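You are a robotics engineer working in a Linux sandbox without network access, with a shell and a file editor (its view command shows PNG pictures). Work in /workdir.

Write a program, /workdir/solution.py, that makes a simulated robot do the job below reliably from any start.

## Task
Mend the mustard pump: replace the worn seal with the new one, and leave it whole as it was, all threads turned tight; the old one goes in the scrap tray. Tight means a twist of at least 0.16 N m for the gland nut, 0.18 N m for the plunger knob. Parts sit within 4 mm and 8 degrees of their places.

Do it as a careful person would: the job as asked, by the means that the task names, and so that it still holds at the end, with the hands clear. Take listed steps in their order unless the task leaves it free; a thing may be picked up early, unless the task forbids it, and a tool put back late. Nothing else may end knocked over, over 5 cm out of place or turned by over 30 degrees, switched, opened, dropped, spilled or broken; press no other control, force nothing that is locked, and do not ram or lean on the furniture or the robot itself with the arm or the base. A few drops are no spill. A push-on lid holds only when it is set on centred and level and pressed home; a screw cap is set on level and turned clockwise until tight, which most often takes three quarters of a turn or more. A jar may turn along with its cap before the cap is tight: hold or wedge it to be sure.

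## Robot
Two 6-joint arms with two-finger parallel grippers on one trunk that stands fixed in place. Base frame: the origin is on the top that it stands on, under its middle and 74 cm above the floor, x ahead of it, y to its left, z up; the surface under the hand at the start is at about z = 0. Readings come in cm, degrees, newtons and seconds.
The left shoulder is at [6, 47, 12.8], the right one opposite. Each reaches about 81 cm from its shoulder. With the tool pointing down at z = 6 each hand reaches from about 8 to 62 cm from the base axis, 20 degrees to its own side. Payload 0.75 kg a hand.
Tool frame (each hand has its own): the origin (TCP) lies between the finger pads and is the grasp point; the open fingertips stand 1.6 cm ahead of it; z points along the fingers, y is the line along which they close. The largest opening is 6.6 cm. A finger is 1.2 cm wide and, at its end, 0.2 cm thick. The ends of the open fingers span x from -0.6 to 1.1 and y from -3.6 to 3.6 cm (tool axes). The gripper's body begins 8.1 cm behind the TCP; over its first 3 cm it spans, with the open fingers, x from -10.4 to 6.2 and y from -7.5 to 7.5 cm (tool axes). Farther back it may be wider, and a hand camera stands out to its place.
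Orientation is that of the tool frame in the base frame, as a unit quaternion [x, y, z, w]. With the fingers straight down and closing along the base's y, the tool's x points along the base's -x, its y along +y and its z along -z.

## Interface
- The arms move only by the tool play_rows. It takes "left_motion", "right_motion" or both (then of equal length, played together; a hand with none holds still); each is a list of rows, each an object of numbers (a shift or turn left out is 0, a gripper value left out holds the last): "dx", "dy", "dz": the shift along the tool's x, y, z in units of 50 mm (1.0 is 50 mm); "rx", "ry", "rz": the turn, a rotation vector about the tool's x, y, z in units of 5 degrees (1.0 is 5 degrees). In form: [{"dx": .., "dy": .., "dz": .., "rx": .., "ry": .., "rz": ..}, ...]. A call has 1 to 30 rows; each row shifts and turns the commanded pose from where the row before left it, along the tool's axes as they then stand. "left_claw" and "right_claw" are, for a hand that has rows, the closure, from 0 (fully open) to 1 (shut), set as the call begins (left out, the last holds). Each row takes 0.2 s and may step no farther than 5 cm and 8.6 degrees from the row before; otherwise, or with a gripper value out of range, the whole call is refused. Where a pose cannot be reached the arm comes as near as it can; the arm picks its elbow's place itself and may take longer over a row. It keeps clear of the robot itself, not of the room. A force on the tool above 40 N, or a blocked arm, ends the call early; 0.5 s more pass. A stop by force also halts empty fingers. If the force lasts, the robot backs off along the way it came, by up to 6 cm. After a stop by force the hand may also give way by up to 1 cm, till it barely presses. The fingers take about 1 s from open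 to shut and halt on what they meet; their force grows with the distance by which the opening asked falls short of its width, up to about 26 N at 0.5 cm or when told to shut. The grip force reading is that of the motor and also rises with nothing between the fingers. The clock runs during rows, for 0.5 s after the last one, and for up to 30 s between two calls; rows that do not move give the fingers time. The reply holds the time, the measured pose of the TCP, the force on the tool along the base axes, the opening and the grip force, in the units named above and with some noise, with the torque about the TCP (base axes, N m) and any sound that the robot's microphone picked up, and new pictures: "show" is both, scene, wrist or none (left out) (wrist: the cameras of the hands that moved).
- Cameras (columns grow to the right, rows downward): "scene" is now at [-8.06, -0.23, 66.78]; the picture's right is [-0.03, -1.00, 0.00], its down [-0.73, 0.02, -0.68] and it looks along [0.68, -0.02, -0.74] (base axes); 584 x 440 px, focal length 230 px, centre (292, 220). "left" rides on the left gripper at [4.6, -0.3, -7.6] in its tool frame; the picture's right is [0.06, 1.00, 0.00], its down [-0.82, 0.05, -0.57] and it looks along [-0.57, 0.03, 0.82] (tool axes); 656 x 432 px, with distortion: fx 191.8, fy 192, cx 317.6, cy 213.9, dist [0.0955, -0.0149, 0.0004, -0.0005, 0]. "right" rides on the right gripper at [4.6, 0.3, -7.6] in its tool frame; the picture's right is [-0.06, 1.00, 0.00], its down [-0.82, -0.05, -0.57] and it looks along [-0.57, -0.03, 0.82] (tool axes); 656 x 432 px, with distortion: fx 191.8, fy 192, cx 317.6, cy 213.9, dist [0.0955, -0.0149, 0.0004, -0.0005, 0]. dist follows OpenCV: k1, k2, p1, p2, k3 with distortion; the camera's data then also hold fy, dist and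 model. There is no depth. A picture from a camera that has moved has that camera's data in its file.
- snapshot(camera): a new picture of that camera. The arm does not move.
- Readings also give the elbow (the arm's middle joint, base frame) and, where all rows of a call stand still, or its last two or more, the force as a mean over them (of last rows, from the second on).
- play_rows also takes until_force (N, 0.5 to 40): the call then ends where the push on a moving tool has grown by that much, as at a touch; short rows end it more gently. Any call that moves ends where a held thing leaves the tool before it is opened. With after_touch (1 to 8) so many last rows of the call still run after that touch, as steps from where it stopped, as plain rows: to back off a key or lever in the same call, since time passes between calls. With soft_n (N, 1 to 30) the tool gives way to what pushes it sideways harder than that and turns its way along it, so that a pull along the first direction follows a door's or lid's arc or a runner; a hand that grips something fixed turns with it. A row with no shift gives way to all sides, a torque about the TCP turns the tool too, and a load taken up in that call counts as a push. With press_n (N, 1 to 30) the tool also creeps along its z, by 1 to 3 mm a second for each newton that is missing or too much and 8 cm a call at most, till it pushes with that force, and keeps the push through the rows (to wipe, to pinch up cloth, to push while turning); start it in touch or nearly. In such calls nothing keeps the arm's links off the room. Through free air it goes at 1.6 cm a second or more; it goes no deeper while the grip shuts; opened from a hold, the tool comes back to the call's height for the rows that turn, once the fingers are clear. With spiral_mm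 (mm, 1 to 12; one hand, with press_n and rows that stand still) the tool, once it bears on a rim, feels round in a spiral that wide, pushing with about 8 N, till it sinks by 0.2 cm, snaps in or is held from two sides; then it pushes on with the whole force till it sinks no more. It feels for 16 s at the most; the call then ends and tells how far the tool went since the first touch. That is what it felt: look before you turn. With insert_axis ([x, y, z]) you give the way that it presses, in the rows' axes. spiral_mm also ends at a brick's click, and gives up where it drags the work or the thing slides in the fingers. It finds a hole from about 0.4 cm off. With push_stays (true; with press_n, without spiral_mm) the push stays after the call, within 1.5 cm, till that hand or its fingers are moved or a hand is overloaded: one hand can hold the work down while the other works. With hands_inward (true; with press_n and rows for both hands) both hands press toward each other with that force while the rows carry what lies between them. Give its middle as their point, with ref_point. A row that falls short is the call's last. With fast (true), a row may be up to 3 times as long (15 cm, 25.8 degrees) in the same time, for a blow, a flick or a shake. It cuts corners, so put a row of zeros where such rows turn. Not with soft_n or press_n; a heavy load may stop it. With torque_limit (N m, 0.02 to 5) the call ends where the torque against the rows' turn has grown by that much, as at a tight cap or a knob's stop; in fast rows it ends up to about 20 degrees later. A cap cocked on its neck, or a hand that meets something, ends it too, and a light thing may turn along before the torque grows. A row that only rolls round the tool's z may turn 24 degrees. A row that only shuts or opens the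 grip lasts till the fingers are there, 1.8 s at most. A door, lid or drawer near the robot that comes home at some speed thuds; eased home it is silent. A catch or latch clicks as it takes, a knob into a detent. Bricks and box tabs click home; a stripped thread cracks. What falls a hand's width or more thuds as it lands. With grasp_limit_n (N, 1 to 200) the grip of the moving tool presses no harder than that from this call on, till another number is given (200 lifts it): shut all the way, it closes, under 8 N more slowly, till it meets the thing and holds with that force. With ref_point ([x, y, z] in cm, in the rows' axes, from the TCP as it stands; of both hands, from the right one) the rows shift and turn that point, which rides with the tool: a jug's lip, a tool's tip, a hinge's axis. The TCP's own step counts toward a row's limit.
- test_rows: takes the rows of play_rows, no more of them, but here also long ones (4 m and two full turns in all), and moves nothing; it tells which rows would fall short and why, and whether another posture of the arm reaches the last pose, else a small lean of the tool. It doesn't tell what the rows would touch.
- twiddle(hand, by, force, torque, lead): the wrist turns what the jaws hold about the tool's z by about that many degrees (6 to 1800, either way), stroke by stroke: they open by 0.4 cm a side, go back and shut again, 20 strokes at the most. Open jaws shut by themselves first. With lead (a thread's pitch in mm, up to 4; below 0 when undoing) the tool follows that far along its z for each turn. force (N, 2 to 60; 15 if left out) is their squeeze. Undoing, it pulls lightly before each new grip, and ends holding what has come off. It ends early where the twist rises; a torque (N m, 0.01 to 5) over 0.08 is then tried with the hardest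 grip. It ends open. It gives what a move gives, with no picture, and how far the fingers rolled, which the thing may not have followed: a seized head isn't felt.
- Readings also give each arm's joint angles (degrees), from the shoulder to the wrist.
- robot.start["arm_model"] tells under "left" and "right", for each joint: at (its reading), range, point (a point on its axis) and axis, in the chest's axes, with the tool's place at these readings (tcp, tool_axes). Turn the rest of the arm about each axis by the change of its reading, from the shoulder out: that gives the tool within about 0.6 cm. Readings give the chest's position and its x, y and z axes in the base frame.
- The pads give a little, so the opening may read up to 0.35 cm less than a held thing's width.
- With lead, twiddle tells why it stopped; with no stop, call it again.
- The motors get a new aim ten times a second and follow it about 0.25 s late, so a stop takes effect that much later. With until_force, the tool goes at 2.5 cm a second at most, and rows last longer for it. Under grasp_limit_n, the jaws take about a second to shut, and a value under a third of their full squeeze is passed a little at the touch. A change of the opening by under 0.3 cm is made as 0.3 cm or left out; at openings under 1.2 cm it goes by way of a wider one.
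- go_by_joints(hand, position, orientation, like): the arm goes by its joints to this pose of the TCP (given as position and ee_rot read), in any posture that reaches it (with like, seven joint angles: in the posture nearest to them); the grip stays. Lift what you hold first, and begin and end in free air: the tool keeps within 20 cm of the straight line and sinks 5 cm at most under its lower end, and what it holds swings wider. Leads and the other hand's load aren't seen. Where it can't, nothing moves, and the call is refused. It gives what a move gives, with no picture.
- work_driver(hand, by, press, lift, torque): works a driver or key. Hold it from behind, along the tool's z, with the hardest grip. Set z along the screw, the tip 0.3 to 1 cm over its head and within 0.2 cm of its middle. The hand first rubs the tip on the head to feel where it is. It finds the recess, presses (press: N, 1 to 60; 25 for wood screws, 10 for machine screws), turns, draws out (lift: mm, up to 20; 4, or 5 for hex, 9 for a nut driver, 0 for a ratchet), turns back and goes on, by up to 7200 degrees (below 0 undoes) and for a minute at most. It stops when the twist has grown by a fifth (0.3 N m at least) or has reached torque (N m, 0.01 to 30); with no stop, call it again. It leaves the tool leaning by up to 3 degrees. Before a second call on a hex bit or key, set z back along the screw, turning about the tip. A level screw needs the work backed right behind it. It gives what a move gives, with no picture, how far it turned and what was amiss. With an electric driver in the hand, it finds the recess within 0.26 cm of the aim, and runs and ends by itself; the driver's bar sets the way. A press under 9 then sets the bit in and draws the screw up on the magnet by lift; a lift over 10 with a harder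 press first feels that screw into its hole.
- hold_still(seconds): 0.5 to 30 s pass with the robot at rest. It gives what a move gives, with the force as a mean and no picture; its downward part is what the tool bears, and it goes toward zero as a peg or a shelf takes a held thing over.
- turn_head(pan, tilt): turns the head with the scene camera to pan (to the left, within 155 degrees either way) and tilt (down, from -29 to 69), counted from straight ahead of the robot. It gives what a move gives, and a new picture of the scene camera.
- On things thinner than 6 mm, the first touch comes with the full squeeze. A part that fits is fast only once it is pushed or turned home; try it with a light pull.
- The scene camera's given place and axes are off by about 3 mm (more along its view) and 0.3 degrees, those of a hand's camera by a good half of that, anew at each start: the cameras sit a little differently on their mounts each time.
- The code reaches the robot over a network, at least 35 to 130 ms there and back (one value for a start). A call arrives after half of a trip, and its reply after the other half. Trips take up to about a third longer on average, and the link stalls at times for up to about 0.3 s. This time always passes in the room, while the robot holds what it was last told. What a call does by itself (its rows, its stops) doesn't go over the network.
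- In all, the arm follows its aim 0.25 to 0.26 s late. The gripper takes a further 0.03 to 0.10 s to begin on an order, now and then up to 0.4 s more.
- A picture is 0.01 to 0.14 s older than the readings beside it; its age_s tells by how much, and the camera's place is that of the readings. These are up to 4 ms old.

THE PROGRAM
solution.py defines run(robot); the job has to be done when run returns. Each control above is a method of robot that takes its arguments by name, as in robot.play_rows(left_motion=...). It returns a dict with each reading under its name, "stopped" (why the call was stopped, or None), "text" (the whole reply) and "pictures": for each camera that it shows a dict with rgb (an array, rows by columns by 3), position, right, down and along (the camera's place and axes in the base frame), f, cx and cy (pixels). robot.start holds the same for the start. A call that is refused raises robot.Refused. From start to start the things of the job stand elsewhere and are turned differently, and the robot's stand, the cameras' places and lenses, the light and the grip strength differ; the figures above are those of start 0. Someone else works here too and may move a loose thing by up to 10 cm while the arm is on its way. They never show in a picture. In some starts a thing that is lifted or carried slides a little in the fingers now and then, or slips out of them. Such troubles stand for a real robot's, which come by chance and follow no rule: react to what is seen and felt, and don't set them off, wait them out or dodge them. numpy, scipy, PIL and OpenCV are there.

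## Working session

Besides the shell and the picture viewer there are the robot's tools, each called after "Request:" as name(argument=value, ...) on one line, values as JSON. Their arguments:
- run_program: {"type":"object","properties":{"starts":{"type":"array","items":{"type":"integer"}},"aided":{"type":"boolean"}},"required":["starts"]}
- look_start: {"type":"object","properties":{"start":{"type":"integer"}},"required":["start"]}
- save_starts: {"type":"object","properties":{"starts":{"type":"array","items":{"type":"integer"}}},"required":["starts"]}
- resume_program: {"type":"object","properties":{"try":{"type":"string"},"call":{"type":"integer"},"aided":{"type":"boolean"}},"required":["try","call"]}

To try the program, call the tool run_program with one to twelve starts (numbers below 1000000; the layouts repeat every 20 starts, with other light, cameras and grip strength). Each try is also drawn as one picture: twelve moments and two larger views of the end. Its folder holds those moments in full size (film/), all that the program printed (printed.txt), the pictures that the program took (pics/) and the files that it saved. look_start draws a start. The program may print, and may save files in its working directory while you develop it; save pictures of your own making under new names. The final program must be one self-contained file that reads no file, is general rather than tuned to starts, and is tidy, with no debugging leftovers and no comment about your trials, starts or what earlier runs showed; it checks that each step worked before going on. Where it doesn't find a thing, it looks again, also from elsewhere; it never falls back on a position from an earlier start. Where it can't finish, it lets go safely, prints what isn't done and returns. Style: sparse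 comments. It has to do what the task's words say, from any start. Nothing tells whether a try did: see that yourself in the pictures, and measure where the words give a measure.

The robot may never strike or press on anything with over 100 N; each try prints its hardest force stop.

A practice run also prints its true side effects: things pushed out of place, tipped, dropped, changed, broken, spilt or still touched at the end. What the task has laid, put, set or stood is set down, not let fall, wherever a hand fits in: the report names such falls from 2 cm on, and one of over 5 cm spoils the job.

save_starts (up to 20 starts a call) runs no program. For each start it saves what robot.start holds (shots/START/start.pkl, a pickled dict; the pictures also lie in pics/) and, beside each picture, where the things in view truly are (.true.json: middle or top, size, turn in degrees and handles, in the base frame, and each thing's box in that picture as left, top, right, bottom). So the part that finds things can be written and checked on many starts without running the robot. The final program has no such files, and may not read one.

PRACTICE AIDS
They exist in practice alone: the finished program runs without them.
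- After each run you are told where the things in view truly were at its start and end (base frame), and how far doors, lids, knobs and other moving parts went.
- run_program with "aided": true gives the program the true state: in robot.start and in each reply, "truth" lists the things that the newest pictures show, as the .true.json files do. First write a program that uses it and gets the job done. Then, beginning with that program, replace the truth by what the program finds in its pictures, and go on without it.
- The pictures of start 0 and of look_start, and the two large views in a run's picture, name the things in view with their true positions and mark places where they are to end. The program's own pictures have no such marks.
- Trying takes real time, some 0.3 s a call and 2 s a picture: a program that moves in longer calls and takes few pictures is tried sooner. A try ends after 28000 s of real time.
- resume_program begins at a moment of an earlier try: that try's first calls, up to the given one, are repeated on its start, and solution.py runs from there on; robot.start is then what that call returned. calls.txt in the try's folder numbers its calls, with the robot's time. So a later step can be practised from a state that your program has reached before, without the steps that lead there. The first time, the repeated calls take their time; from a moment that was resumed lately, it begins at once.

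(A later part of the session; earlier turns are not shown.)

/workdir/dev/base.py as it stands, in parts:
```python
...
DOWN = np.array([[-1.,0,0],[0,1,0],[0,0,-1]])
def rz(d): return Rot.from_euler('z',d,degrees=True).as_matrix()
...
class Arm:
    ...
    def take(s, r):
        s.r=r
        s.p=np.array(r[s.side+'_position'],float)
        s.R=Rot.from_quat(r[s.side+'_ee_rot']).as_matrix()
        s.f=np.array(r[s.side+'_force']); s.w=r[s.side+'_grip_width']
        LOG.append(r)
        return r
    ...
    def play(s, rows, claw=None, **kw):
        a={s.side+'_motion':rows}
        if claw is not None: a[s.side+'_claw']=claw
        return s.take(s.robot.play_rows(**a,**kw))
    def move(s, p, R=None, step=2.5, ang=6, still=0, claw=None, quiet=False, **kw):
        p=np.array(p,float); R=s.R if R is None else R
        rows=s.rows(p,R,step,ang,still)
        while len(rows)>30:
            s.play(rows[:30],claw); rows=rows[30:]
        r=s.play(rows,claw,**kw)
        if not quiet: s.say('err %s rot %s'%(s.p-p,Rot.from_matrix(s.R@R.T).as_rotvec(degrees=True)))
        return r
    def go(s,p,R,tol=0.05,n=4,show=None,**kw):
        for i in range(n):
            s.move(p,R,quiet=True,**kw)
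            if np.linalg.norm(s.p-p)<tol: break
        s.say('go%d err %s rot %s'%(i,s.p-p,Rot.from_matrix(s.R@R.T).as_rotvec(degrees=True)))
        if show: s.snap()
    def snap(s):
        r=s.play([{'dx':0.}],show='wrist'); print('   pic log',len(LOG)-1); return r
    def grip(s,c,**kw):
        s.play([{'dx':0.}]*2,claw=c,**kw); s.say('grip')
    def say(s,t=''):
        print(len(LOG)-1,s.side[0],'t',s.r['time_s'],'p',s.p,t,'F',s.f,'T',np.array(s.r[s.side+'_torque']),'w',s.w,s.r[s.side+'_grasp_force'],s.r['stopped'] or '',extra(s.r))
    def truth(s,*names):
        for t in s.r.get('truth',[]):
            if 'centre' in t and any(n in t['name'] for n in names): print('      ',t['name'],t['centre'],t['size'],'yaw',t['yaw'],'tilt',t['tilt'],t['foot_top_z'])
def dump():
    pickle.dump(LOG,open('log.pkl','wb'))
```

```bash
cd /workdir; grep -v "pic log" runs/005_start0/printed.txt | sed 's/\[4.2, 4.2, 2.1\]//; s/\[12.0, 16.5, 20.8\]//; s/stops so far.*//' | awk '!/mustard/ || (++n%2==1)' | head -75 | cut -c1-150
```

```text
1 r t 1.6 p [ 29.37 -11.02  26.47] err [-0.13 -0.02  0.47] rot [0.34 0.   0.23] F [0.9 1.5 5.5] T [-0.21  0.27  0.04] w 6.6 0.0  
2 r t 4.6 p [29.78 -3.18 24.6 ] err [ 0.28 -0.18 -0.4 ] rot [-0.08 -0.24 -0.16] F [ -9.5 -19.1 -10.4] T [ 0.3  -0.1   0.05] w 6.6 0.2  
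3 r t 5.3 p [29.65 -2.69 22.18] err [ 0.15  0.31 -0.82] rot [-1.13  0.32 -0.16] F [ 7.7 13.1  4.9] T [-0.04  0.03  0.04] w 6.6 0.0  
4 r t 6.1 p [29.42 -2.86 20.91] go0 err [-0.08  0.14 -0.29] rot [-0.41  0.24 -0.16] F [11.1 20.7  6.7] T [-0.25  0.01 -0.02] w 6.6 0.0  
5 r t 8.1 p [29.57 -2.91 20.84] grip F [11.7 22.7  7.5] T [-0.36  0.28 -0.04] w 4.1 17.5  
6 r t 9.9 p [29.51 -2.98 20.86] turn F [ 4.6  8.4 -3. ] T [ 0.01 -0.14 -0.05] w 4.1 17.9  
       plunger knob [29.5, -3.0, 20.4]  yaw -1.0 tilt 0 [19.4, 21.5]
7 r t 11.7 p [29.56 -3.05 20.87] turn F [ 2.2  3.6 -7.2] T [-0.07  0.02 -0.06] w 4.1 17.8  
       plunger knob [29.5, -3.0, 20.4]  yaw 89.0 tilt 0 [19.4, 21.5]
       plunger knob [29.5, -3.0, 20.4]  yaw 89.0 tilt 0 [19.4, 21.5]
       mustard pump [27.3, -3.0, 10.4]  yaw -90.0 tilt 0 [0.0, 20.8]
9 r t 14.1 p [29.46 -3.22 21.22] pull F [-11.8 -22.4 -27.4] T [ 0.3  -0.24 -0.02] w 4.15 19.0  
       plunger knob [29.3, -3.1, 20.5]  yaw 90.0 tilt 0 [19.4, 21.6]
12 r t 17.7 p [29.46 -3.05 21.25] grip F [ 6.1 12.1  3.6] T [-0.25  0.15 -0.01] w 5.3 0.3  
14 r t 21.2 p [29.46 -2.93 21.04] grip F [ 9.8 16.6  2.6] T [-0.28  0.19 -0.02] w 4.1 17.5  
15 r t 23.0 p [29.44 -2.95 21.08] turn F [ 7.3 14.1  2.3] T [-0.56  0.13  0.02] w 4.1 17.6  
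       plunger knob [29.4, -3.0, 20.5]  yaw 179.0 tilt 0 [19.4, 21.5]
16 r t 24.8 p [29.43 -3.01 21.15] turn F [-3.7 -4.2 -5. ] T [-0.15 -0.15 -0.1 ] w 4.1 17.9  
       plunger knob [29.4, -3.0, 20.5]  yaw -91.0 tilt 0 [19.5, 21.6]
       plunger knob [29.3, -3.0, 20.5]  yaw -90.0 tilt 0 [19.5, 21.6]
       mustard pump [27.1, -3.1, 10.4]  yaw -89.0 tilt 0 [0.0, 20.8]
18 r t 27.2 p [29.31 -3.21 21.48] pull F [-13.7 -23.8 -27.2] T [ 0.28 -0.29 -0.02] w 4.15 19.0  
       plunger knob [29.2, -3.2, 20.6]  yaw -90.0 tilt 1 [19.5, 21.7]
21 r t 31.6 p [29.3  -3.01 21.48] grip F [ -5.5 -11.   -5.9] T [ 0.25 -0.16  0.01] w 5.3 0.0  
23 r t 35.2 p [29.31 -2.93 21.24] grip F [ 9.2 16.4  4.6] T [-0.34  0.23  0.  ] w 4.1 17.6  
24 r t 37.0 p [29.29 -2.96 21.27] turn F [3.8 8.8 0.4] T [-0.6   0.08 -0.07] w 4.1 17.6  
       plunger knob [29.2, -3.0, 20.5]  yaw 0.0 tilt 0 [19.5, 21.6]
25 r t 38.8 p [29.31 -2.95 21.3 ] turn F [-0.1  0.  -2.2] T [ 0.02 -0.18 -0.04] w 4.1 18.2  
       plunger knob [29.2, -3.0, 20.6]  yaw 90.0 tilt 0 [19.5, 21.6]
       plunger knob [29.2, -3.0, 20.6]  yaw 90.0 tilt 0 [19.5, 21.6]
       mustard pump [27.0, -3.1, 10.4]  yaw -87.0 tilt 0 [0.0, 20.8]
27 r t 41.1 p [29.21 -3.19 21.63] pull F [-12.7 -22.9 -27.3] T [ 0.31 -0.16  0.  ] w 4.15 18.4  
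       plunger knob [29.1, -3.2, 20.6]  yaw 91.0 tilt 1 [19.6, 21.7]
30 r t 45.1 p [29.15 -3.02 21.69] grip F [ -7.1 -12.8  -7.5] T [ 0.3  -0.12 -0.02] w 5.3 0.0  
32 r t 48.6 p [29.18 -2.92 21.36] grip F [1.6 4.6 0.4] T [-0.09  0.    0.02] w 4.1 17.4  
33 r t 50.4 p [29.18 -2.93 21.41] turn F [0.  1.3 0.6] T [-0.09 -0.19 -0.08] w 4.1 17.5  
       plunger knob [29.1, -3.0, 20.6]  yaw -179.0 tilt 0 [19.5, 21.7]
34 r t 52.2 p [29.17 -2.96 21.46] turn F [ -3.5  -6.1 -11.4] T [ 0.18 -0.27 -0.05] w 4.1 17.7  
       plunger knob [29.1, -3.0, 20.6]  yaw -89.0 tilt 0 [19.6, 21.7]
       plunger knob [29.1, -3.0, 20.6]  yaw -89.0 tilt 0 [19.6, 21.7]
       mustard pump [26.9, -3.1, 10.4]  yaw -86.0 tilt 0 [0.0, 20.8]
36 r t 54.5 p [29.12 -3.08 21.75] pull F [-12.  -21.7 -26.2] T [ 0.26 -0.31 -0.03] w 4.15 18.2  
       plunger knob [29.0, -3.1, 20.7]  yaw -88.0 tilt 0 [19.6, 21.7]
39 r t 59.0 p [29.06 -3.   21.8 ] grip F [ -6.4 -13.4  -7. ] T [ 0.3  -0.12 -0.03] w 5.3 0.1  
41 r t 62.7 p [29.06 -2.83 21.38] grip F [ 5.7 11.2  1. ] T [-0.36  0.09  0.  ] w 4.1 17.9  
42 r t 64.5 p [28.87 -3.02 21.43] turn F [-1.9 -1.6  0.8] T [-0.01 -0.05 -0.02] w 4.1 17.6  
       plunger knob [28.9, -3.1, 20.7]  yaw 0.0 tilt 0 [19.6, 21.7]
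43 r t 66.5 p [28.94 -3.06 21.52] turn F [ -7.6 -12.4  -8.8] T [-0.05 -0.38 -0.1 ] w 4.1 17.6  
       plunger knob [28.9, -3.0, 20.7]  yaw 90.0 tilt 0 [19.6, 21.7]
       plunger knob [28.9, -3.0, 20.7]  yaw 90.0 tilt 0 [19.6, 21.7]
       mustard pump [26.6, -3.3, 10.4]  yaw -83.0 tilt 0 [0.0, 20.8]
45 r t 68.8 p [28.98 -3.08 21.77] pull F [-13.3 -24.2 -27.9] T [ 0.23 -0.3  -0.05] w 4.15 18.6  
       plunger knob [28.9, -3.1, 20.7]  yaw 90.0 tilt 0 [19.6, 21.8]
48 r t 72.8 p [29.17 -2.99 21.86] grip F [-1.5 -2.5 -3.4] T [-0.22  0.07 -0.01] w 5.3 0.1  
50 r t 76.3 p [28.94 -2.74 21.6 ] grip F [ 7.8 16.   3.8] T [-0.28  0.06 -0.02] w 4.08 17.3  
51 r t 78.1 p [28.68 -2.97 21.67] turn F [-0.5  3.5  1.3] T [-0.39  0.09 -0.05] w 4.05 17.4  
       plunger knob [28.9, -3.0, 20.7]  yaw 176.0 tilt 0 [19.7, 21.8]
52 r t 79.8 p [29.06 -3.15 21.72] turn F [ -7.6 -12.9 -11.8] T [-0.01 -0.36 -0.06] w 4.08 17.5  
       plunger knob [29.0, -2.9, 20.8]  yaw -94.0 tilt 1 [19.7, 21.9]
       plunger knob [29.0, -2.9, 20.8]  yaw -94.0 tilt 1 [19.7, 21.9]
       mustard pump [26.7, -3.2, 10.4]  yaw -83.0 tilt 1 [0.0, 20.9]
54 r t 82.4 p [29.17 -3.11 21.76] pull F [-5.3 -9.1 -1.5] T [ 0.33 -0.52  0.03] w 4.08 17.3 stopped in row 5 (right hand): the force on the tool passe
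       plunger knob [29.0, -2.9, 20.8]  yaw -95.0 tilt 1 [19.7, 21.9]
57 r t 86.8 p [28.9  -3.28 21.64] grip F [ -6.4 -13.1  -8.1] T [ 0.29 -0.15  0.02] w 5.28 0.1  
59 r t 90.3 p [28.9  -3.08 21.07] grip F [ 7.3 15.  14. ] T [-0.34  0.18 -0.03] w 4.1 18.0  
60 r t 92.1 p [29.09 -2.92 21.08] turn F [-0.3  0.9  1.9] T [0.   0.16 0.  ] w 4.1 17.3  
       plunger knob [28.8, -3.0, 20.8]  yaw -7.0 tilt 0 [19.7, 21.8]
61 r t 93.9 p [28.7  -2.84 21.09] turn F [-1.   1.5  1.9] T [ 0.32 -0.2  -0.05] w 4.1 16.9  
       plunger knob [28.6, -3.0, 20.8]  yaw 83.0 tilt 0 [19.8, 21.9]
       plunger knob [28.6, -3.0, 20.8]  yaw 84.0 tilt 0 [19.8, 21.9]
       mustard pump [26.4, -3.4, 10.4]  yaw -81.0 tilt 0 [0.0, 20.8]
63 r t 96.2 p [28.71 -2.84 21.11] pull F [ -9.8 -16.2 -18.9] T [ 0.16 -0.19 -0.01] w 4.1 17.5  
       plunger knob [28.6, -3.0, 20.8]  yaw 84.0 tilt 0 [19.8, 21.9]
66 r t 100.6 p [28.67 -2.89 21.12] grip F [ -6.  -12.9  -7.9] T [ 0.29 -0.14 -0.01] w 5.3 0.1  
68 r t 104.6 p [28.68 -2.93 20.53] grip F [-1.4  0.2 -0.2] T [-0.02  0.08  0.02] w 4.0 17.4  
```

```bash
cd /workdir; cat > dev/e4.py <<'EOF'
def run(robot):
    A=Arm(robot,'right')
    c=np.array([29.5,-3,0])
    A.move(c+[0,-8,26],DOWN)
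    A.move(c+[0,0,25],DOWN@rz(30))
    A.move(c+[0,0,23],DOWN@rz(30))
    A.go(c+[0,0,21.2],DOWN@rz(30),n=2)
    for i in range(4):
        A.take(robot.twiddle(hand='right',by=-1800,force=20,lead=-1.25));A.say('tw');print(A.r['right_joint angles'])
        A.snap();A.truth('knob','pump')
        if A.w<4.4: break
        A.move(A.p,DOWN@rz(30))
    A.play([dict(dz=-0.1)]*4);A.say('lift');A.snap();A.truth('knob','pump')
    dump()
EOF
cat dev/base.py dev/e4.py > solution.py
```

```text
(no output)
```

Request:
run_program(starts=[0], aided=true)

```text
start 0: the program ran to its end; ended at 62 s after 9 calls; force stops 1, the hardest at 40 N; side effects: pump knob is still touched; picture: runs/006_start0/film.png
truly, at the start (base frame, cm): new seal middle [36.1, -32.2, 0.5], turned -52.0 degrees; return spring middle [29.5, -3.0, 17.3], turned -90.0 degrees; gland nut middle [29.5, -3.0, 13.4], turned -90.0 degrees; plunger knob middle [29.5, -3.0, 20.4], turned -90.0 degrees; scrap tray top [26.5, 25.0, 0.4], turned -90.0 degrees; mustard pump middle [27.3, -3.0, 10.4], turned -90.0 degrees; peg board middle [26.5, -27.0, 0.8], turned -90.0 degrees; leaflet middle [60.4, -23.6, 13.3], turned -98.0 degrees; scrap tray middle [26.5, 25.0, 1.3], turned -90.0 degrees
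truly, at the end (base frame, cm): new seal middle [36.1, -32.2, 0.5], turned -52.0 degrees; return spring middle [29.1, -3.0, 17.3], turned -90.0 degrees; gland nut middle [29.1, -3.0, 13.4], turned -90.0 degrees; plunger knob middle [29.1, -3.0, 20.5], turned -156.0 degrees; scrap tray top [26.5, 25.0, 0.4], turned -90.0 degrees; mustard pump middle [26.9, -3.0, 10.4], turned -90.0 degrees; peg board middle [26.5, -27.0, 0.8], turned -90.0 degrees; scrap tray middle [26.5, 25.0, 1.3], turned -90.0 degrees; leaflet middle [60.4, -23.6, 13.3], turned -98.0 degrees
1 r t 1.6 p [ 29.34 -11.02  26.47] err [-0.16 -0.02  0.47] rot [0.34 0.   0.11] F [1.1 1.8 5.4] T [-0.2   0.27  0.04] w 6.6 0.0  
2 r t 3.0 p [29.69 -3.1  24.54] err [ 0.19 -0.1  -0.46] rot [-0.22  0.06  0.09] F [ -9.2 -18.2  -9.9] T [ 0.24 -0.11  0.04] w 6.6 0.2  
3 r t 3.8 p [29.81 -2.7  22.07] err [ 0.31  0.3  -0.93] rot [-1.16  0.55 -0.02] F [12.2 21.2  8.7] T [-0.24  0.15  0.05] w 6.6 0.0  
5 r t 5.4 p [29.42 -3.02 21.11] go1 err [-0.08 -0.02 -0.09] rot [ 0.16 -0.28 -0.13] F [11.1 18.9  5.8] T [-0.23  0.25  0.02] w 6.6 0.0  
6 r t 59.1 p [29.6  -2.9  20.69] tw F [2.  2.  0.6] T [-0.16 -0.03 -0.01] w 4.1 17.8 the arm has no room for the strokes fingers rolled: -296.0 | strokes: 6 | stopped: the arm has no room for the strokes
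[61.9, 30.2, 0.0, 50.4, -0.2, 98.8, -175.2]
   pic log 7
       plunger knob [29.5, -3.0, 20.5] [4.2, 4.2, 2.1] yaw -156.0 tilt 0 [19.4, 21.5]
       mustard pump [27.2, -3.0, 10.4] [12.0, 16.5, 20.8] yaw -90.0 tilt 0 [0.0, 20.8]
8 r t 61.5 p [29.28 -2.89 20.76] lift F [-0.1  0.6  0.5] T [-0.23 -0.05  0.01] w 4.1 25.2 stopped in row 4 (right hand): the force on the tool passed its limit at 40 N (the readings are from after the stop); the commanded pose is now the measured one stops so far: 1, the hardest at 40 N | stopped in row 4 (right hand): the force on the tool passed its limit at 40 N (the readings are from after the stop); the commanded pose is now the measured one
   pic log 9
       plunger knob [29.1, -3.0, 20.5] [4.2, 4.2, 2.1] yaw -156.0 tilt 0 [19.4, 21.5]
       mustard pump [26.9, -3.0, 10.4] [12.0, 16.5, 20.8] yaw -90.0 tilt 0 [0.0, 20.8]
```

```bash
cd /workdir; cat > dev/e4.py <<'EOF'
def run(robot):
    A=Arm(robot,'right')
    c=np.array([29.5,-3,0])
    A.move(c+[0,-8,26],DOWN)
    A.move(c+[0,0,25],DOWN@rz(90))
    A.move(c+[0,0,23],DOWN@rz(90))
    A.go(c+[0,0,21.1],DOWN@rz(90),n=2)
    for i in range(9):
        A.grip(1,grasp_limit_n=20)
        if i<2:
            A.play([dict(rz=-4.)]*15,soft_n=2)
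        else:
            A.play([dict(rz=-4.)]*15,press_n=2,insert_axis=[0,0,-1])
        A.say('turn');A.truth('knob','pump')
        if A.p[2]>23: break
        A.grip(0.2)
        A.play([dict(rz=4.)]*15)
        t=[t for t in A.r['truth'] if 'knob' in t['name']][0]
        A.go(np.array(t['centre'])+[0,0,.7],DOWN@rz(90),n=2)
    A.snap();A.truth('knob','pump')
    dump()
EOF
cat dev/base.py dev/e4.py > solution.py
```

```text
(no output)
```

Request:
run_program(starts=[0], aided=true)

```text
start 0: the program ran to its end; ended at 106 s after 56 calls; force stops 0; side effects: pump knob is still touched; picture: runs/007_start0/film.png
truly, at the start (base frame, cm): new seal middle [36.1, -32.2, 0.5], turned -52.0 degrees; return spring middle [29.5, -3.0, 17.3], turned -90.0 degrees; gland nut middle [29.5, -3.0, 13.4], turned -90.0 degrees; plunger knob middle [29.5, -3.0, 20.4], turned -90.0 degrees; scrap tray top [26.5, 25.0, 0.4], turned -90.0 degrees; mustard pump middle [27.3, -3.0, 10.4], turned -90.0 degrees; peg board middle [26.5, -27.0, 0.8], turned -90.0 degrees; leaflet middle [60.4, -23.6, 13.3], turned -98.0 degrees; scrap tray middle [26.5, 25.0, 1.3], turned -90.0 degrees
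truly, at the end (base frame, cm): new seal middle [36.1, -32.2, 0.5], turned -52.0 degrees; return spring middle [26.7, -4.7, 17.3], turned -28.0 degrees; gland nut middle [26.6, -4.8, 13.4], turned -28.0 degrees; plunger knob middle [26.4, -4.9, 23.6], turned 20.0 degrees; scrap tray top [26.5, 25.0, 0.4], turned -90.0 degrees; mustard pump middle [25.6, -6.7, 10.4], turned -28.0 degrees; peg board middle [26.5, -27.0, 0.8], turned -90.0 degrees; scrap tray middle [26.5, 25.0, 1.3], turned -90.0 degrees; leaflet middle [60.4, -23.6, 13.3], turned -98.0 degrees
 0.4 -4. ] T [-0.25  0.2   0.  ] w 5.3 0.1  
35 r t 65.8 p [28.2  -3.69 21.52] go1 err [ 0.    0.01 -0.08] rot [-0.24  0.08 -0.4 ] F [10.6 20.6  7.6] T [-0.26  0.12  0.04] w 5.3 0.0  
36 r t 67.4 p [28.25 -3.78 21.56] grip F [ 9.5 17.9  4.1] T [-0.24  0.2   0.01] w 4.08 17.5  
37 r t 71.0 p [27.86 -3.84 21.75] turn F [ -5.9  -9.2 -16. ] T [ 0.09 -0.2   0.01] w 4.05 16.5  
       plunger knob [27.8, -3.9, 21.0] [4.2, 4.2, 2.1] yaw -161.0 tilt 0 [19.9, 22.0]
       mustard pump [25.9, -5.2, 10.4] [12.0, 16.5, 20.8] yaw -55.0 tilt 0 [0.0, 20.8]
38 r t 72.2 p [28.   -3.8  22.02] grip F [ 2.2  7.1 -0.8] T [-0.15 -0.03 -0.01] w 5.25 0.0  
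41 r t 77.3 p [27.71 -3.93 21.53] go1 err [-0.09 -0.03 -0.17] rot [-0.24  0.08 -0.08] F [ 0.7  1.9 -4.9] T [ 0.31 -0.06  0.04] w 5.25 0.1  
42 r t 78.9 p [27.84 -3.99 21.57] grip F [ 1.6  3.  -1.2] T [0.04 0.01 0.  ] w 4.03 17.1  
43 r t 82.5 p [27.4  -4.1  21.93] turn F [-2.9 -2.6 -7.2] T [-0.16  0.01  0.02] w 4.0 16.6  
       plunger knob [27.4, -4.1, 21.1] [4.2, 4.2, 2.1] yaw 134.0 tilt 1 [20.1, 22.2]
       mustard pump [25.9, -5.9, 10.5] [12.0, 16.5, 20.8] yaw -40.0 tilt 1 [0.0, 20.9]
44 r t 83.7 p [27.47 -4.09 21.98] grip F [-2.1 -1.5 -4.3] T [-0.29  0.1  -0.07] w 5.3 0.0  
47 r t 88.8 p [27.27 -4.33 21.72] go1 err [-0.03 -0.03 -0.08] rot [ 0.   -0.16 -0.32] F [ 9.6 19.   7. ] T [-0.27  0.18  0.04] w 5.3 0.0  
48 r t 90.4 p [27.37 -4.35 21.73] grip F [ 9.4 18.7  7. ] T [-0.34  0.19  0.02] w 4.0 18.2  
49 r t 94.0 p [26.83 -4.52 22.01] turn F [-2.5 -6.  -6.4] T [ 0.18 -0.02  0.  ] w 4.0 17.3  
       plunger knob [26.8, -4.5, 21.3] [4.2, 4.2, 2.1] yaw 74.0 tilt 1 [20.2, 22.4]
       mustard pump [25.7, -6.6, 10.5] [12.0, 16.5, 20.8] yaw -28.0 tilt 1 [0.0, 21.0]
50 r t 95.2 p [27.05 -4.48 22.13] grip F [-1.  -1.9 -5.1] T [-0.24  0.21  0.  ] w 5.3 0.1  
53 r t 100.4 p [26.61 -4.67 21.74] go1 err [-0.09  0.03 -0.06] rot [-0.    0.16 -0.32] F [ 9.  18.2  6.9] T [-0.27  0.2   0.06] w 5.3 0.1  
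54 r t 102.0 p [26.68 -4.73 21.77] grip F [ 9.  18.6  5.1] T [-0.23  0.21 -0.04] w 4.05 18.2  
55 r t 105.6 p [26.47 -4.94 24.2 ] turn F [-2.1 -6.3 -5.8] T [0.28 0.   0.02] w 4.05 17.6  
       plunger knob [26.4, -5.0, 23.6] [4.2, 4.2, 2.1] yaw 20.0 tilt 0 [22.5, 24.6]
       mustard pump [25.6, -6.7, 10.4] [12.0, 16.5, 20.8] yaw -28.0 tilt 0 [0.0, 20.8]
   pic log 56
       plunger knob [26.4, -4.9, 23.6] [4.2, 4.2, 2.1] yaw 20.0 tilt 0 [22.5, 24.6]
       mustard pump [25.6, -6.7, 10.4] [12.0, 16.5, 20.8] yaw -28.0 tilt 0 [0.0, 20.8]
```

```bash
cd /workdir; grep -v "pic log\|grip" runs/007_start0/printed.txt | sed 's/\[4.2, 4.2, 2.1\]//; s/\[12.0, 16.5, 20.8\]//; s/stops so far.*//' | head -24 | cut -c1-350
```

```text
1 r t 1.6 p [ 29.34 -11.02  26.47] err [-0.16 -0.02  0.47] rot [0.34 0.   0.11] F [1.1 1.8 5.4] T [-0.2   0.27  0.04] w 6.6 0.0  
2 r t 4.7 p [29.74 -3.09 24.54] err [ 0.24 -0.09 -0.46] rot [-0.57 -0.08  0.16] F [ -7.6 -15.4  -7.8] T [0.15 0.   0.06] w 6.6 0.2  
3 r t 5.5 p [29.85 -2.69 21.88] err [ 0.35  0.31 -1.12] rot [-1.38  0.41 -0.32] F [13.4 23.5  8.9] T [-0.28  0.05  0.02] w 6.6 0.0  
5 r t 7.0 p [29.45 -3.05 21.1 ] go1 err [-0.05 -0.05  0.  ] rot [ 0.16 -0.32 -0.  ] F [ 7.2 11.6  1.4] T [0.18 0.03 0.02] w 6.6 0.0  
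7 r t 12.6 p [29.45 -3.03 21.19] turn F [ 1.1  3.1 -0.5] T [ 0.17 -0.14 -0.03] w 4.1 17.7  
       plunger knob [29.4, -3.0, 20.5]  yaw -150.0 tilt 0 [19.4, 21.5]
       mustard pump [27.2, -3.1, 10.4]  yaw -89.0 tilt 0 [0.0, 20.8]
11 r t 18.9 p [29.28 -3.01 21.57] go1 err [-0.12 -0.01  0.37] rot [ 0.65  0.   -0.32] F [ -7.7 -14.9  -5.5] T [-0.02 -0.09 -0.01] w 5.3 0.0  
13 r t 23.8 p [29.5  -3.01 21.44] turn F [-3.  -6.4 -0.6] T [-0.17 -0.06 -0.04] w 4.1 18.1  
       plunger knob [29.4, -3.0, 20.6]  yaw 149.0 tilt 0 [19.5, 21.6]
       mustard pump [27.2, -3.1, 10.4]  yaw -89.0 tilt 0 [0.0, 20.8]
17 r t 30.7 p [29.45 -2.95 20.98] go1 err [ 0.05  0.05 -0.32] rot [-0.24  0.24 -0.  ] F [ 7.  11.3  6.4] T [-0.31  0.23  0.05] w 5.3 0.1  
19 r t 35.7 p [29.32 -3.05 21.13] turn F [-4.8 -6.8 -8.8] T [-0.25 -0.28 -0.02] w 4.1 17.6  
       plunger knob [29.2, -3.1, 20.7]  yaw 89.0 tilt 0 [19.6, 21.7]
       mustard pump [27.0, -3.2, 10.4]  yaw -87.0 tilt 0 [0.0, 20.8]
23 r t 42.4 p [29.28 -3.05 21.27] go1 err [ 0.08  0.05 -0.13] rot [-0.16 -0.   -0.4 ] F [ 7.3 11.7  1.6] T [ 0.08 -0.18  0.  ] w 5.3 0.0  
25 r t 47.4 p [29.07 -3.41 21.59] turn F [-2.8 -5.5 -8. ] T [-0.11 -0.07  0.  ] w 4.1 17.2  
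       plunger knob [29.0, -3.4, 20.8]  yaw 28.0 tilt 0 [19.7, 21.9]
       mustard pump [26.9, -4.2, 10.4]  yaw -71.0 tilt 0 [0.0, 20.8]
29 r t 53.8 p [29.02 -3.42 21.41] go1 err [ 0.02  0.08 -0.09] rot [ 0.24  0.08 -0.16] F [10.2 18.3  4.5] T [ 0.18 -0.03  0.01] w 5.3 0.0  
31 r t 59.0 p [28.31 -3.65 21.78] turn F [-2.8 -2.6 -6. ] T [-0.54  0.04 -0.07] w 4.1 17.6  
       plunger knob [28.3, -3.6, 20.9]  yaw -32.0 tilt 1 [19.9, 22.0]
       mustard pump [26.3, -4.8, 10.4]  yaw -60.0 tilt 1 [0.0, 20.9]
35 r t 65.8 p [28.2  -3.69 21.52] go1 err [ 0.    0.01 -0.08] rot [-0.24  0.08 -0.4 ] F [10.6 20.6  7.6] T [-0.26  0.12  0.04] w 5.3 0.0  
```

```bash
cd /workdir; cat > dev/base.py <<'EOF'
import numpy as np, cv2, pickle, os, time
from scipy.spatial.transform import Rotation as Rot
np.set_printoptions(precision=2, suppress=True, linewidth=150)
DOWN = np.array([[-1.,0,0],[0,1,0],[0,0,-1]])
def rot(v): return cv2.Rodrigues(np.radians(np.asarray(v,float)))[0]
def rotvec(R): return Rot.from_matrix(R).as_rotvec(degrees=True)
def rz(d): return rot([0,0,d])
def ry(d): return rot([0,d,0])
def rx(d): return rot([d,0,0])
LOG=[]
STD=('time_s','left_','right_','chest','head','left joints','right joints','stops so far')
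def extra(r): return ' | '.join(l for l in r['text'].split('\n') if not l.startswith(STD))
JOINTS=[0,1,3,4,5,6]
PLAY=np.array([0.17,0.85,0.45,0.22,0.3,0.3])
class Kin:
    def __init__(s,start,side):
        if 'arm_model' not in start: start=pickle.load(open('/workdir/shots/0/start.pkl','rb'))
        m=start['arm_model'][side]; k=JOINTS
        o=np.array([0,0,12.8])
        s.q0=np.array(m['at'])[k]; s.lim=np.array(m['range'])[k]
        s.pt=np.array(m['point'])[k]+o; a=np.array(m['axis'])[k]; s.ax=a/np.linalg.norm(a,axis=1)[:,None]
        s.p0=np.array(m['tcp'])+o; s.R0=Rot.from_matrix(np.array(m['tool_axes']).T).as_matrix()
    def fk(s,q):
        R=np.eye(3);t=np.zeros(3);P=[];A=[]
        for i in range(6):
            P.append(R@s.pt[i]+t);A.append(R@s.ax[i])
            Q=rot(s.ax[i]*(q[i]-s.q0[i]))
            t=t+R@(s.pt[i]-Q@s.pt[i]);R=R@Q
        p=R@s.p0+t;A=np.array(A)
        return p,R@s.R0,np.vstack([np.cross(A,p-np.array(P)).T*np.pi/180,A.T])
    def ik(s,p,R,q):
        q=np.array(q,float)
        for i in range(40):
            pp,RR,J=s.fk(q);e=np.r_[p-pp,rotvec(R@RR.T)]
            if np.abs(e).max()<2e-3:break
            d=np.linalg.solve(J.T@J+1e-4*np.eye(6),J.T@e);q+=d*min(1,15/np.abs(d).max())
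        return q
def row(a,b):
    t=a[1].T@(b[0]-a[0])/5;v=rotvec(a[1].T@b[1])/5
    return dict(zip(('dx','dy','dz','rx','ry','rz'),map(float,np.r_[t,v])))
class Arm:
    def __init__(s, robot, side):
        s.robot, s.side = robot, side
        s.K=Kin(robot.start,side); s.lag=np.zeros(6)
        s.take(robot.start)
    def take(s, r):
        s.r=r
        s.p=np.array(r[s.side+'_position'],float)
        q=np.array(r[s.side+'_joint angles'])[JOINTS]
        p,R,J=s.K.fk(q)
        W=np.array([100,100,100,15,15,15.])
        e=np.r_[s.p-p,rotvec(Rot.from_quat(r[s.side+'_ee_rot']).as_matrix()@R.T)]
        s.q=q+np.linalg.solve((J.T*W**2)@J+900*np.eye(6),(J.T*W**2)@e)
        s.p,s.R,s.J=s.K.fk(s.q)
        s.f=np.array(r[s.side+'_force']); s.w=r[s.side+'_grip_width']
        LOG.append(r)
        return r
    def play(s, rows, claw=None, **kw):
        a={s.side+'_motion':rows}
        if claw is not None: a[s.side+'_claw']=claw
        return s.take(s.robot.play_rows(**a,**kw))
    def follow(s,qs,claw=None,still=0,**kw):
        lag=s.lag.copy();cs=[s.q+lag];anchor=s.q.copy()
        for q in qs:
            d=q-anchor;go=np.abs(d)>0.3*PLAY
            lag=np.where(go,PLAY*np.sign(d),lag);anchor=np.where(go,q,anchor)
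            cs.append(q+lag)
        P=[s.K.fk(c)[:2] for c in cs]
        rows=[row(a,b) for a,b in zip(P,P[1:])]+[{'dx':0.}]*still
        while len(rows)>30:
            s.play(rows[:30],claw); rows=rows[30:]
        r=s.play(rows,claw,**kw)
        s.lag=np.clip(cs[-1]-s.q,-1.5*PLAY,1.5*PLAY)
        if r['stopped']: s.lag*=0
        return r
    def move(s, p, R=None, step=2.5, ang=6, quiet=False, **kw):
        p=np.array(p,float); R=s.R if R is None else R
        rv=rotvec(s.R.T@R)
        n=max(1,int(np.ceil(max(np.linalg.norm(p-s.p)/step,np.linalg.norm(rv)/ang))))
        qs=[];q=s.q
        for i in range(1,n+1):
            q=s.K.ik(s.p+(p-s.p)*i/n,s.R@rot(rv*i/n),q);qs.append(q)
        r=s.follow(qs,**kw)
        if not quiet: s.say('err %s rot %s'%(s.p-p,rotvec(s.R@R.T)))
        return r
    def go(s,p,R,tol=0.1,n=4,show=None,**kw):
        for i in range(n):
            s.move(p,R,quiet=True,**kw)
            if np.linalg.norm(s.p-p)<tol: break
        s.say('go%d err %s rot %s'%(i,s.p-p,rotvec(s.R@R.T)))
        if show: s.snap()
    def snap(s,show='wrist'):
        r=s.play([{'dx':0.}],show=show); print('   pic log',len(LOG)-1); return r
    def grip(s,c,**kw):
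        s.play([{'dx':0.}]*2,claw=c,**kw); s.say('grip')
    def say(s,t=''):
        print(len(LOG)-1,s.side[0],'t',s.r['time_s'],'p',s.p,t,'F',s.f,'w',s.w,s.r[s.side+'_grasp_force'],extra(s.r))
    def truth(s,*names):
        for t in s.r.get('truth',[]):
            if 'centre' in t and any(n in t['name'] for n in names): print('      ',t['name'],t['centre'],'yaw',t['yaw'],'tilt',t['tilt'],t['foot_top_z'])
    def T(s,name): return [t for t in s.r['truth'] if 'centre' in t and name in t['name']][0]
def dump():
    pickle.dump(LOG,open('log.pkl','wb'))
EOF
cat > dev/e5.py <<'EOF'
def run(robot):
    rng=np.random.default_rng(0);D=[]
    for side,sg in (('right',-1),('left',1)):
        A=Arm(robot,side)
        c=np.array([45.,sg*17,0]) if sg>0 else np.array([20.,-2,0])
        c=np.array([12.,sg*-1,0])
        A.move([25,sg*25,28],DOWN,quiet=True)
        A.move(c+[0,0,24],DOWN,quiet=True)
        for k in range(16):
            p=c+[0,0,22]+rng.uniform(-2,2,3)*(1 if k%2 else 0.2);out=[]
            if k%4==3: p[2]=15
            for i in range(4):
                q0=A.q.copy();l0=A.lag.copy();qs=A.K.ik(p,DOWN,q0)
                A.move(p,DOWN,quiet=True);out.append(str(np.round((A.p-p)*10,1)))
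                D.append((side,q0,l0,qs,A.q.copy(),A.lag.copy(),A.p-p,i))
            print(' '.join(out))
        A.move([25,sg*25,28],DOWN,quiet=True)
    pickle.dump(D,open('id.pkl','wb'))
EOF
cat dev/base.py dev/e5.py > solution.py
```

```text
(no output)
```

Request:
run_program(starts=[0,8,11])

```text
start 0: the program ran to its end; ended at 127 s after 134 calls; force stops 0; side effects: none; picture: runs/008_start0/film.png
truly, at the start (base frame, cm): new seal middle [36.1, -32.2, 0.5], turned -52.0 degrees; return spring middle [29.5, -3.0, 17.3], turned -90.0 degrees; gland nut middle [29.5, -3.0, 13.4], turned -90.0 degrees; plunger knob middle [29.5, -3.0, 20.4], turned -90.0 degrees; scrap tray top [26.5, 25.0, 0.4], turned -90.0 degrees; mustard pump middle [27.3, -3.0, 10.4], turned -90.0 degrees; peg board middle [26.5, -27.0, 0.8], turned -90.0 degrees; leaflet middle [60.4, -23.6, 13.3], turned -98.0 degrees; scrap tray middle [26.5, 25.0, 1.3], turned -90.0 degrees
truly, at the end (base frame, cm): new seal middle [36.1, -32.2, 0.5], turned -52.0 degrees; return spring middle [29.5, -3.0, 17.3], turned -90.0 degrees; gland nut middle [29.5, -3.0, 13.4], turned -90.0 degrees; plunger knob middle [29.5, -3.0, 20.4], turned -90.0 degrees; scrap tray top [26.5, 25.0, 0.4], turned -90.0 degrees; scrap tray middle [26.5, 25.0, 1.3], turned -90.0 degrees; peg board middle [26.5, -27.0, 0.8], turned -90.0 degrees; mustard pump middle [27.3, -3.0, 10.4], turned -90.0 degrees; leaflet middle [60.4, -23.6, 13.3], turned -98.0 degrees
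[ 2.1  1.5 -0.7] [ 0.9 -0.  -2.1] [-0.3 -0.2 -0.5] [-0.9 -0.4  2. ]
[-2.5  0.6 -2.8] [-0.1  1.  -1.7] [-0.3  1.9 -2.1] [-0.4  0.4 -2.4]
[ 0.6  2.1 -1.3] [-0.9  0.1 -3.4] [-1.9  1.   0.6] [ 0.2 -0.  -0. ]
[ 2.2 -0.5 -3.5] [-0.1 -1.2 -4.1] [-1.1 -1.4 -3.2] [ 0.1 -0.7  1.8]
[ 0.9  0.8 -0.5] [ 0.6 -0.3  1.1] [-0.4 -1.7  1.8] [0.4 1.9 1.5]
[-1.2  2.  -2.1] [ 0.3  1.1 -2.5] [ 1.2 -0.5 -3. ] [0.5 0.6 0.2]
[ 1.6  1.7 -1.3] [-1.   0.9 -1.2] [-0.4 -0.3  1.9] [0.3 0.2 1.5]
[-1.   1.1 -1.6] [-0.5  0.6 -2.6] [ 0.2 -0.1 -2.5] [ 0.8 -0.6 -0.5]
[-0.2 -0.5  5.3] [-0.   1.6 -5.6] [ 0.7 -0.4 -5.1] [ 1.3 -0.2 -0.5]
[ 1.1 -1.4 -1.2] [-2.8 -0.2  2.6] [-0.9 -0.5  1.8] [-0.5  0.3 -0.6]
[-2.7  1.1  3.8] [ 0.1 -0.4  0.4] [-0.  -0.4  1. ] [-0.4 -0.3  0.4]
[0.5 1.  0.6] [ 0.7  0.7 -0.8] [-1.  -0.8 -1. ] [-0.1 -0.6 -1.2]
[-1.6  1.  -1.2] [-0.4 -1.1 -0.8] [ 0.7 -1.1 -0.2] [0.5 0.8 2.9]
[-0.5  1.  -0.4] [-0.   0.5 -0.3] [ 0.4 -0.1  1.4] [-1.1 -0.6  0.7]
[ 1.9 -0.6 -0.2] [0.3 0.2 1.2] [ 0.5 -0.3  0.1] [ 0.6 -0.4  0.1]
[ 1.  -0.9 -0.1] [-0.1 -1.3 -0.5] [-0.9 -1.  -1.6] [ 0.1 -0.7 -1. ]
[ 0.4 -1.9 -9.3] [-0.5 -0.5 -5.9] [-0.1  0.  -0. ] [0.6 1.  2.5]
[-2.2  0.8  1.5] [-1.2 -0.4  0.2] [ 0.1  0.2 -0.7] [ 0.   0.  -0.6]
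[ 1.   1.2 -0.1] [0.2 0.1 1.5] [-1.2 -0.4 -1.8] [-0.1  0.4 -1.5]
[-0.9 -0.3  0.7] [ 0.8 -0.5 -1.4] [ 0.7 -0.6 -2. ] [-0.2  1.4 -2. ]
[0.  0.4 1.2] [-0.4  0.5  3.9] [-0.2  0.3  0.6] [-0.2 -1.   0.6]
[ 1.  -0.3  0.9] [-0.3 -1.1  0.9] [ 0.3 -0.4  2.5] [ 0.4 -0.1  0.8]
[0.7 1.  1.4] [ 0.5 -0.8  1. ] [-0.3  1.4 -1.4] [ 0.4  0.4 -0. ]
[ 0.9 -1.5  2.8] [ 1.  -0.  -0.8] [ 0.2 -0.1  0.2] [-0.8  0.4  0.6]
[ 1.2  1.9 -4.3] [ 0.7  0.4 -1.4] [ 0.  -0.8  0.4] [-0.2  0.2  0.8]
[-0.6  0.3  0.2] [-0.1  1.   2.4] [-0.   0.  -0.3] [ 0.5 -0.2 -1.6]
[-0.8  1.7  0.9] [-0.4  1.4  1.1] [ 0.3 -0.9  0.4] [-0. -1. -1.]
[0.6 1.3 2.6] [-0.1  0.5  0.2] [-1.1 -0.  -0.1] [ 0.9 -1.1 -0.6]
[-0.4 -0.4  0.3] [-1.1 -0.6 -0.8] [ 0.3 -0.4 -1.1] [ 0.  -0.4  0.1]
[ 1.2 -0.2  1.3] [-0.4 -0.8  1.9] [-0.6 -0.8 -1.8] [ 0.6 -0.2 -1.3]
[ 0.9  0.3 -1.9] [-0.2  1.2 -0.1] [-0.2  1.3  0.3] [-0.2 -0.3  2.3]
[0.5 1.6 0.8] [-0.5 -0.3 -0.1] [0.6 0.1 0.1] [0.9 0.7 1.8]

start 8: the program ran to its end; ended at 123 s after 134 calls; force stops 0; side effects: none; picture: runs/008_start8/film.png
truly, at the start (base frame, cm): new seal middle [30.5, -16.2, 0.5], turned -64.0 degrees; return spring middle [29.5, -3.0, 17.3], turned -90.0 degrees; gland nut middle [29.5, -3.0, 13.4], turned -90.0 degrees; plunger knob middle [29.5, -3.0, 20.4], turned -90.0 degrees; scrap tray top [26.5, 25.0, 0.4], turned -90.0 degrees; mustard pump middle [27.3, -3.0, 10.4], turned -90.0 degrees; scrap tray middle [26.5, 25.0, 1.3], turned -90.0 degrees; peg board middle [26.5, -27.0, 0.8], turned -90.0 degrees
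truly, at the end (base frame, cm): new seal middle [30.5, -16.2, 0.5], turned -64.0 degrees; return spring middle [29.5, -3.0, 17.3], turned -90.0 degrees; gland nut middle [29.5, -3.0, 13.4], turned -90.0 degrees; plunger knob middle [29.5, -3.0, 20.4], turned -90.0 degrees; scrap tray top [26.5, 25.0, 0.4], turned -90.0 degrees; scrap tray middle [26.5, 25.0, 1.3], turned -90.0 degrees; peg board middle [26.5, -27.0, 0.8], turned -90.0 degrees; mustard pump middle [27.3, -3.0, 10.4], turned -90.0 degrees; leaflet middle [60.5, -35.5, 13.3], turned -78.0 degrees
[-0.5  0.9 -3.4] [-0.1  0.1 -1.2] [ 0.1 -0.1  0.2] [0.1 0.8 1. ]
[-0.6  0.6 -3.8] [-0.8  1.  -3.3] [-0.5  1.6 -2.6] [-0.4  0.8 -1.2]
[-0.5  1.2 -0.5] [-0.9  0.2 -2.5] [-0.9 -1.2 -0.7] [-0.7 -0.2  1.3]
[-0.7  2.2 -3.4] [ 0.9  0.4 -6.5] [ 0.7 -1.4 -2.7] [-0.9 -1.4 -1.6]
[ 0.2 -2.5 -1. ] [ 0.7 -0.6 -0. ] [-0.2 -0.2  1.2] [-0.6 -0.4  1.2]
[-1.7 -0.5  0.8] [-0.4 -0.1  0.5] [-0.6  1.4  0.3] [-0.7  0.8  0.2]
[0.4 0.3 3.1] [-0.1 -1.1  1.4] [ 0.5 -0.7  0.7] [0.5 0.5 1.3]
[0.6 1.  1.7] [-0.6 -0.5 -1.6] [0.1 0.5 0.2] [0.9 1.5 0.2]
[ 0.5 -1.8  2. ] [ 0.5 -1.4  2.4] [-0.   0.4  2.5] [1.1 1.4 0.3]
[ 2.  -1.1  1.3] [ 1.6 -0.3  3. ] [ 0.6  0.9 -1.8] [ 0. -0. -1.]
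[-0.6  0.5  4. ] [-1.2 -1.   1.1] [-0.6 -0.6  1.4] [-0.1  1.2  0.2]
[0.8 1.5 3.9] [-0.6  0.3 -0. ] [-0.  -1.  -0.7] [ 0.5 -0.7 -1. ]
[-1.1 -0.7  0.4] [-0.7 -0.4  0.7] [ 0.2  2.1 -0.8] [-0.6  0.   0.7]
[-3.4  1.4  1.1] [-1.8 -1.2  1.2] [-0.4 -0.1  1.1] [-0.8 -0.3  0.7]
[-1.2 -0.5  1.5] [0.2 0.2 2.5] [-0.1 -0.7  2.2] [ 0.1 -1.1  0.7]
[0.4 0.4 4.2] [0.2 0.2 0.7] [ 0.9 -0.8 -1.3] [ 0.6 -1.2 -0.6]
[-1.6 -1.8 -1. ] [-0.7 -0.9 -2.1] [-0.7  0.7  0.8] [-0.5 -1.1  0.9]
[-0.5 -1.2 -3.7] [ 0.4  0.4 -1.8] [ 0.4  0.6 -0.5] [ 0.4  0.6 -0.1]
[ 1.3 -0.6 -2.4] [ 1.5 -1.8 -2.9] [ 1.4 -1.5 -2.1] [ 0.1 -1.3 -1.8]
[-0.1  1.  -2. ] [ 0.4 -0.3 -3.2] [ 0.  -0.2 -0.2] [-0.  -0.3  0.2]
[ 0.   0.5 -2.9] [ 0.1 -0.   0.3] [ 0.3 -1.1  1.8] [-0.6  1.2  0.3]
[ 0.4  1.  -4. ] [ 0.8 -0.4 -1.2] [-0.3 -1.3 -1.9] [-1.2 -1.2 -1.6]
[-0.4 -0.3  0.4] [-0.6  1.   0.6] [-0.8  0.6  0.1] [ 0.6 -0.3 -0.7]
[-0.7 -0.6  1.7] [-0.7 -0.2  1. ] [-0.5 -0.  -0.2] [-0.4  0.6  1.2]
[-1.   1.6 -1.4] [-0.6  0.4  1.3] [-0.3 -1.   1.5] [-0.3 -1.2  1.4]
[-2.2  0.9 -0.4] [-1.8  0.3  0.9] [-0.4  0.   1.6] [ 0.3 -0.1  0.7]
[ 1.7 -0.7  3. ] [1.6 0.1 1.3] [1.5 0.5 0.2] [ 0.1  0.1 -1.3]
[ 1.2 -1.8  6.2] [ 1.1 -0.8  1.6] [-0.6  0.5  0.7] [-0.6  0.5  0.8]
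[ 0.3  1.5 -1.3] [0.4 0.7 2. ] [ 0.6 -1.5  1.3] [-0.6 -1.4  0.8]
[0.1 1.5 1. ] [ 1.  -1.7 -0.3] [ 0.7 -0.2  1. ] [0.7 0.1 1.7]
[-2.1  0.7  2.2] [-1.7  0.7  0.4] [-0.  -0.  -0.5] [ 0.3 -0.7  1.6]
[ 3.4 -0.4  2.6] [2.1 1.3 2.8] [ 0.6 -0.7  0.4] [ 0.5  0.2 -1.1]

start 11: the program ran to its end; ended at 127 s after 134 calls; force stops 0; side effects: none; picture: runs/008_start11/film.png
truly, at the start (base frame, cm): new seal middle [5.2, -16.3, 0.5], turned 119.0 degrees; return spring middle [29.5, -3.0, 17.3], turned -90.0 degrees; gland nut middle [29.5, -3.0, 13.4], turned -90.0 degrees; plunger knob middle [29.5, -3.0, 20.4], turned -90.0 degrees; scrap tray top [26.5, 25.0, 0.4], turned -90.0 degrees; mustard pump middle [27.3, -3.0, 10.4], turned -90.0 degrees; scrap tray middle [26.5, 25.0, 1.3], turned -90.0 degrees; peg board middle [26.5, -27.0, 0.8], turned -90.0 degrees
truly, at the end (base frame, cm): new seal middle [5.2, -16.3, 0.5], turned 119.0 degrees; return spring middle [29.5, -3.0, 17.3], turned -90.0 degrees; gland nut middle [29.5, -3.0, 13.4], turned -90.0 degrees; plunger knob middle [29.5, -3.0, 20.4], turned -90.0 degrees; scrap tray top [26.5, 25.0, 0.4], turned -90.0 degrees; scrap tray middle [26.5, 25.0, 1.3], turned -90.0 degrees; peg board middle [26.5, -27.0, 0.8], turned -90.0 degrees; mustard pump middle [27.3, -3.0, 10.4], turned -90.0 degrees; leaflet middle [59.7, -32.2, 13.3], turned -73.0 degrees
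[ 0.7  0.3 -3.2] [ 0.8  0.7 -3.1] [-0.3  0.2 -0.8] [-0.5  0.2  0.2]
[-2.2  0.3 -5.2] [-1.6  1.3 -3.3] [0.7 0.6 4.1] [-0.5  1.  -2.7]
[ 0.9  0.5 -1.1] [ 1.   0.5 -1.5] [-0.   0.6 -1.2] [-0.2  0.6 -1. ]
[ 0.8  2.2 -0.9] [-0.3  0.9 -4.9] [-0.7 -0.4 -4. ] [ 0.3 -0.9 -2.1]
[ 0.2 -0.1 -4.7] [-0.2  0.1 -0.4] [-0.6 -0.   6.2] [ 1.2 -0.1  0.1]
[-1.8 -0.4 -2.1] [-0.3  0.8 -0.8] [-0.4 -0.1  0.2] [-0.1 -0.2  0.2]
[ 0.6 -0.6  1.4] [ 0.3 -1.1 -0.3] [-0.1 -0.1  1.6] [1.1 0.7 1.4]
[-0.5  1.1  2.9] [-1.2  0.7 -0.1] [-0.1  0.5 -0.8] [ 0.3  0.3 -2.5]
[ 1.1 -0.8 -1. ] [ 0.4 -0.9  2.9] [-0.3 -0.3  0.5] [ 0.4  0.6 -1.9]
[ 2.4 -1.5  1.7] [-0.1  0.1  3. ] [-0.1  0.1  1.1] [ 0.2  0.9 -0.7]
[-0.9  0.9  4.6] [-0.3 -0.5  2.4] [ 0.2 -1.4  0. ] [-0.3 -1.2 -0.7]
[-1.1  1.1  1.8] [ 0.9 -0.1 -0.3] [-0.6 -0.6 -1. ] [-0.6 -1.4 -0.9]
[-0.1 -3.   0.2] [-0.2  0.1  2.8] [-0.1  1.2  1.5] [-0.1  0.9 -1.5]
[-0.5  0.   1.8] [-0.1 -0.2  1.7] [ 0.2 -0.1  1.6] [0.4 0.3 1.1]
[ 1.1  1.3 -3.1] [-0.8  0.4  0.3] [-0.7  0.4 -0.2] [ 0.5 -0.3 -0.1]
[0.7 0.  3.9] [ 0.3  0.  -1.6] [-1.  -0.3 -1. ] [-0.  -0.3 -0.7]
[-0.4 -1.4 -3.7] [-0.5 -0.2 -2.6] [-0.4  0.1 -0. ] [-0.6 -0.1  0.3]
[-3.1 -0.6 -0.7] [-2.   0.5  1. ] [0.6 0.4 2.5] [ 0.8 -0.1  0.6]
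[ 0.   1.1 -3.5] [ 0.2 -0.8 -3.3] [ 0.2 -2.2  0.7] [ 0.7 -0.3  0.7]
[ 0.6 -0.4 -1.5] [ 0.7 -0.8 -1.9] [ 0.1 -0.4 -2.3] [-0.3  0.6 -0.2]
[-1.8 -0.5 -1.3] [-0.8 -1.7 -0.3] [ 0.2 -1.1 -2. ] [ 0.5 -0.2 -2.4]
[-0.4 -0.3 -3.9] [ 0.4  0.1 -2.3] [-0.2 -0.5 -2. ] [-0.4 -0.5 -2. ]
[-2.1 -0.4 -1.7] [-1.4  0.1 -1.7] [-0.1  0.9  4.3] [ 0.5 -0.  -0.3]
[-0.7 -0.6 -0.5] [-0.3 -0.6 -0.8] [-0.2 -0.1  0.5] [-0.3  0.8 -1.4]
[-0.3  0.  -1.3] [ 0.4 -2.4 -0.5] [ 0.8 -1.8 -1. ] [ 1.2 -0.3 -2. ]
[-1.9  0.4 -2.5] [-0.2 -1.1 -1.8] [ 0.4 -1.1 -1.6] [-0.1 -0.8 -1.6]
[-1.5 -0.2 -0.9] [ 0.9  0.1 -2. ] [ 1.4  0.1 -0.2] [-0.3  0.7 -0.2]
[ 0.6  0.1 -0. ] [0.3 0.8 0.5] [ 0.2 -0.1  2.1] [ 0.4  0.3 -0.7]
[ 0.1  0.6 -5.2] [-0.1 -0.8 -0.3] [ 0.1 -0.6  0.7] [-0.4 -0.5  1.6]
[ 0.4  0.4 -0.9] [ 1.  -0.4 -0.8] [ 0.4 -0.9 -1.3] [-1.   1.5 -1.1]
[-0.8 -0.3 -0.6] [ 0.3 -0.  -0.8] [ 0.4  0.  -0.6] [-0.1  1.  -0.2]
[-0.5 -0.1  0.1] [ 0.8 -0.1  1.1] [-0.4 -0.   1.2] [-0.4  0.   1.2]
```

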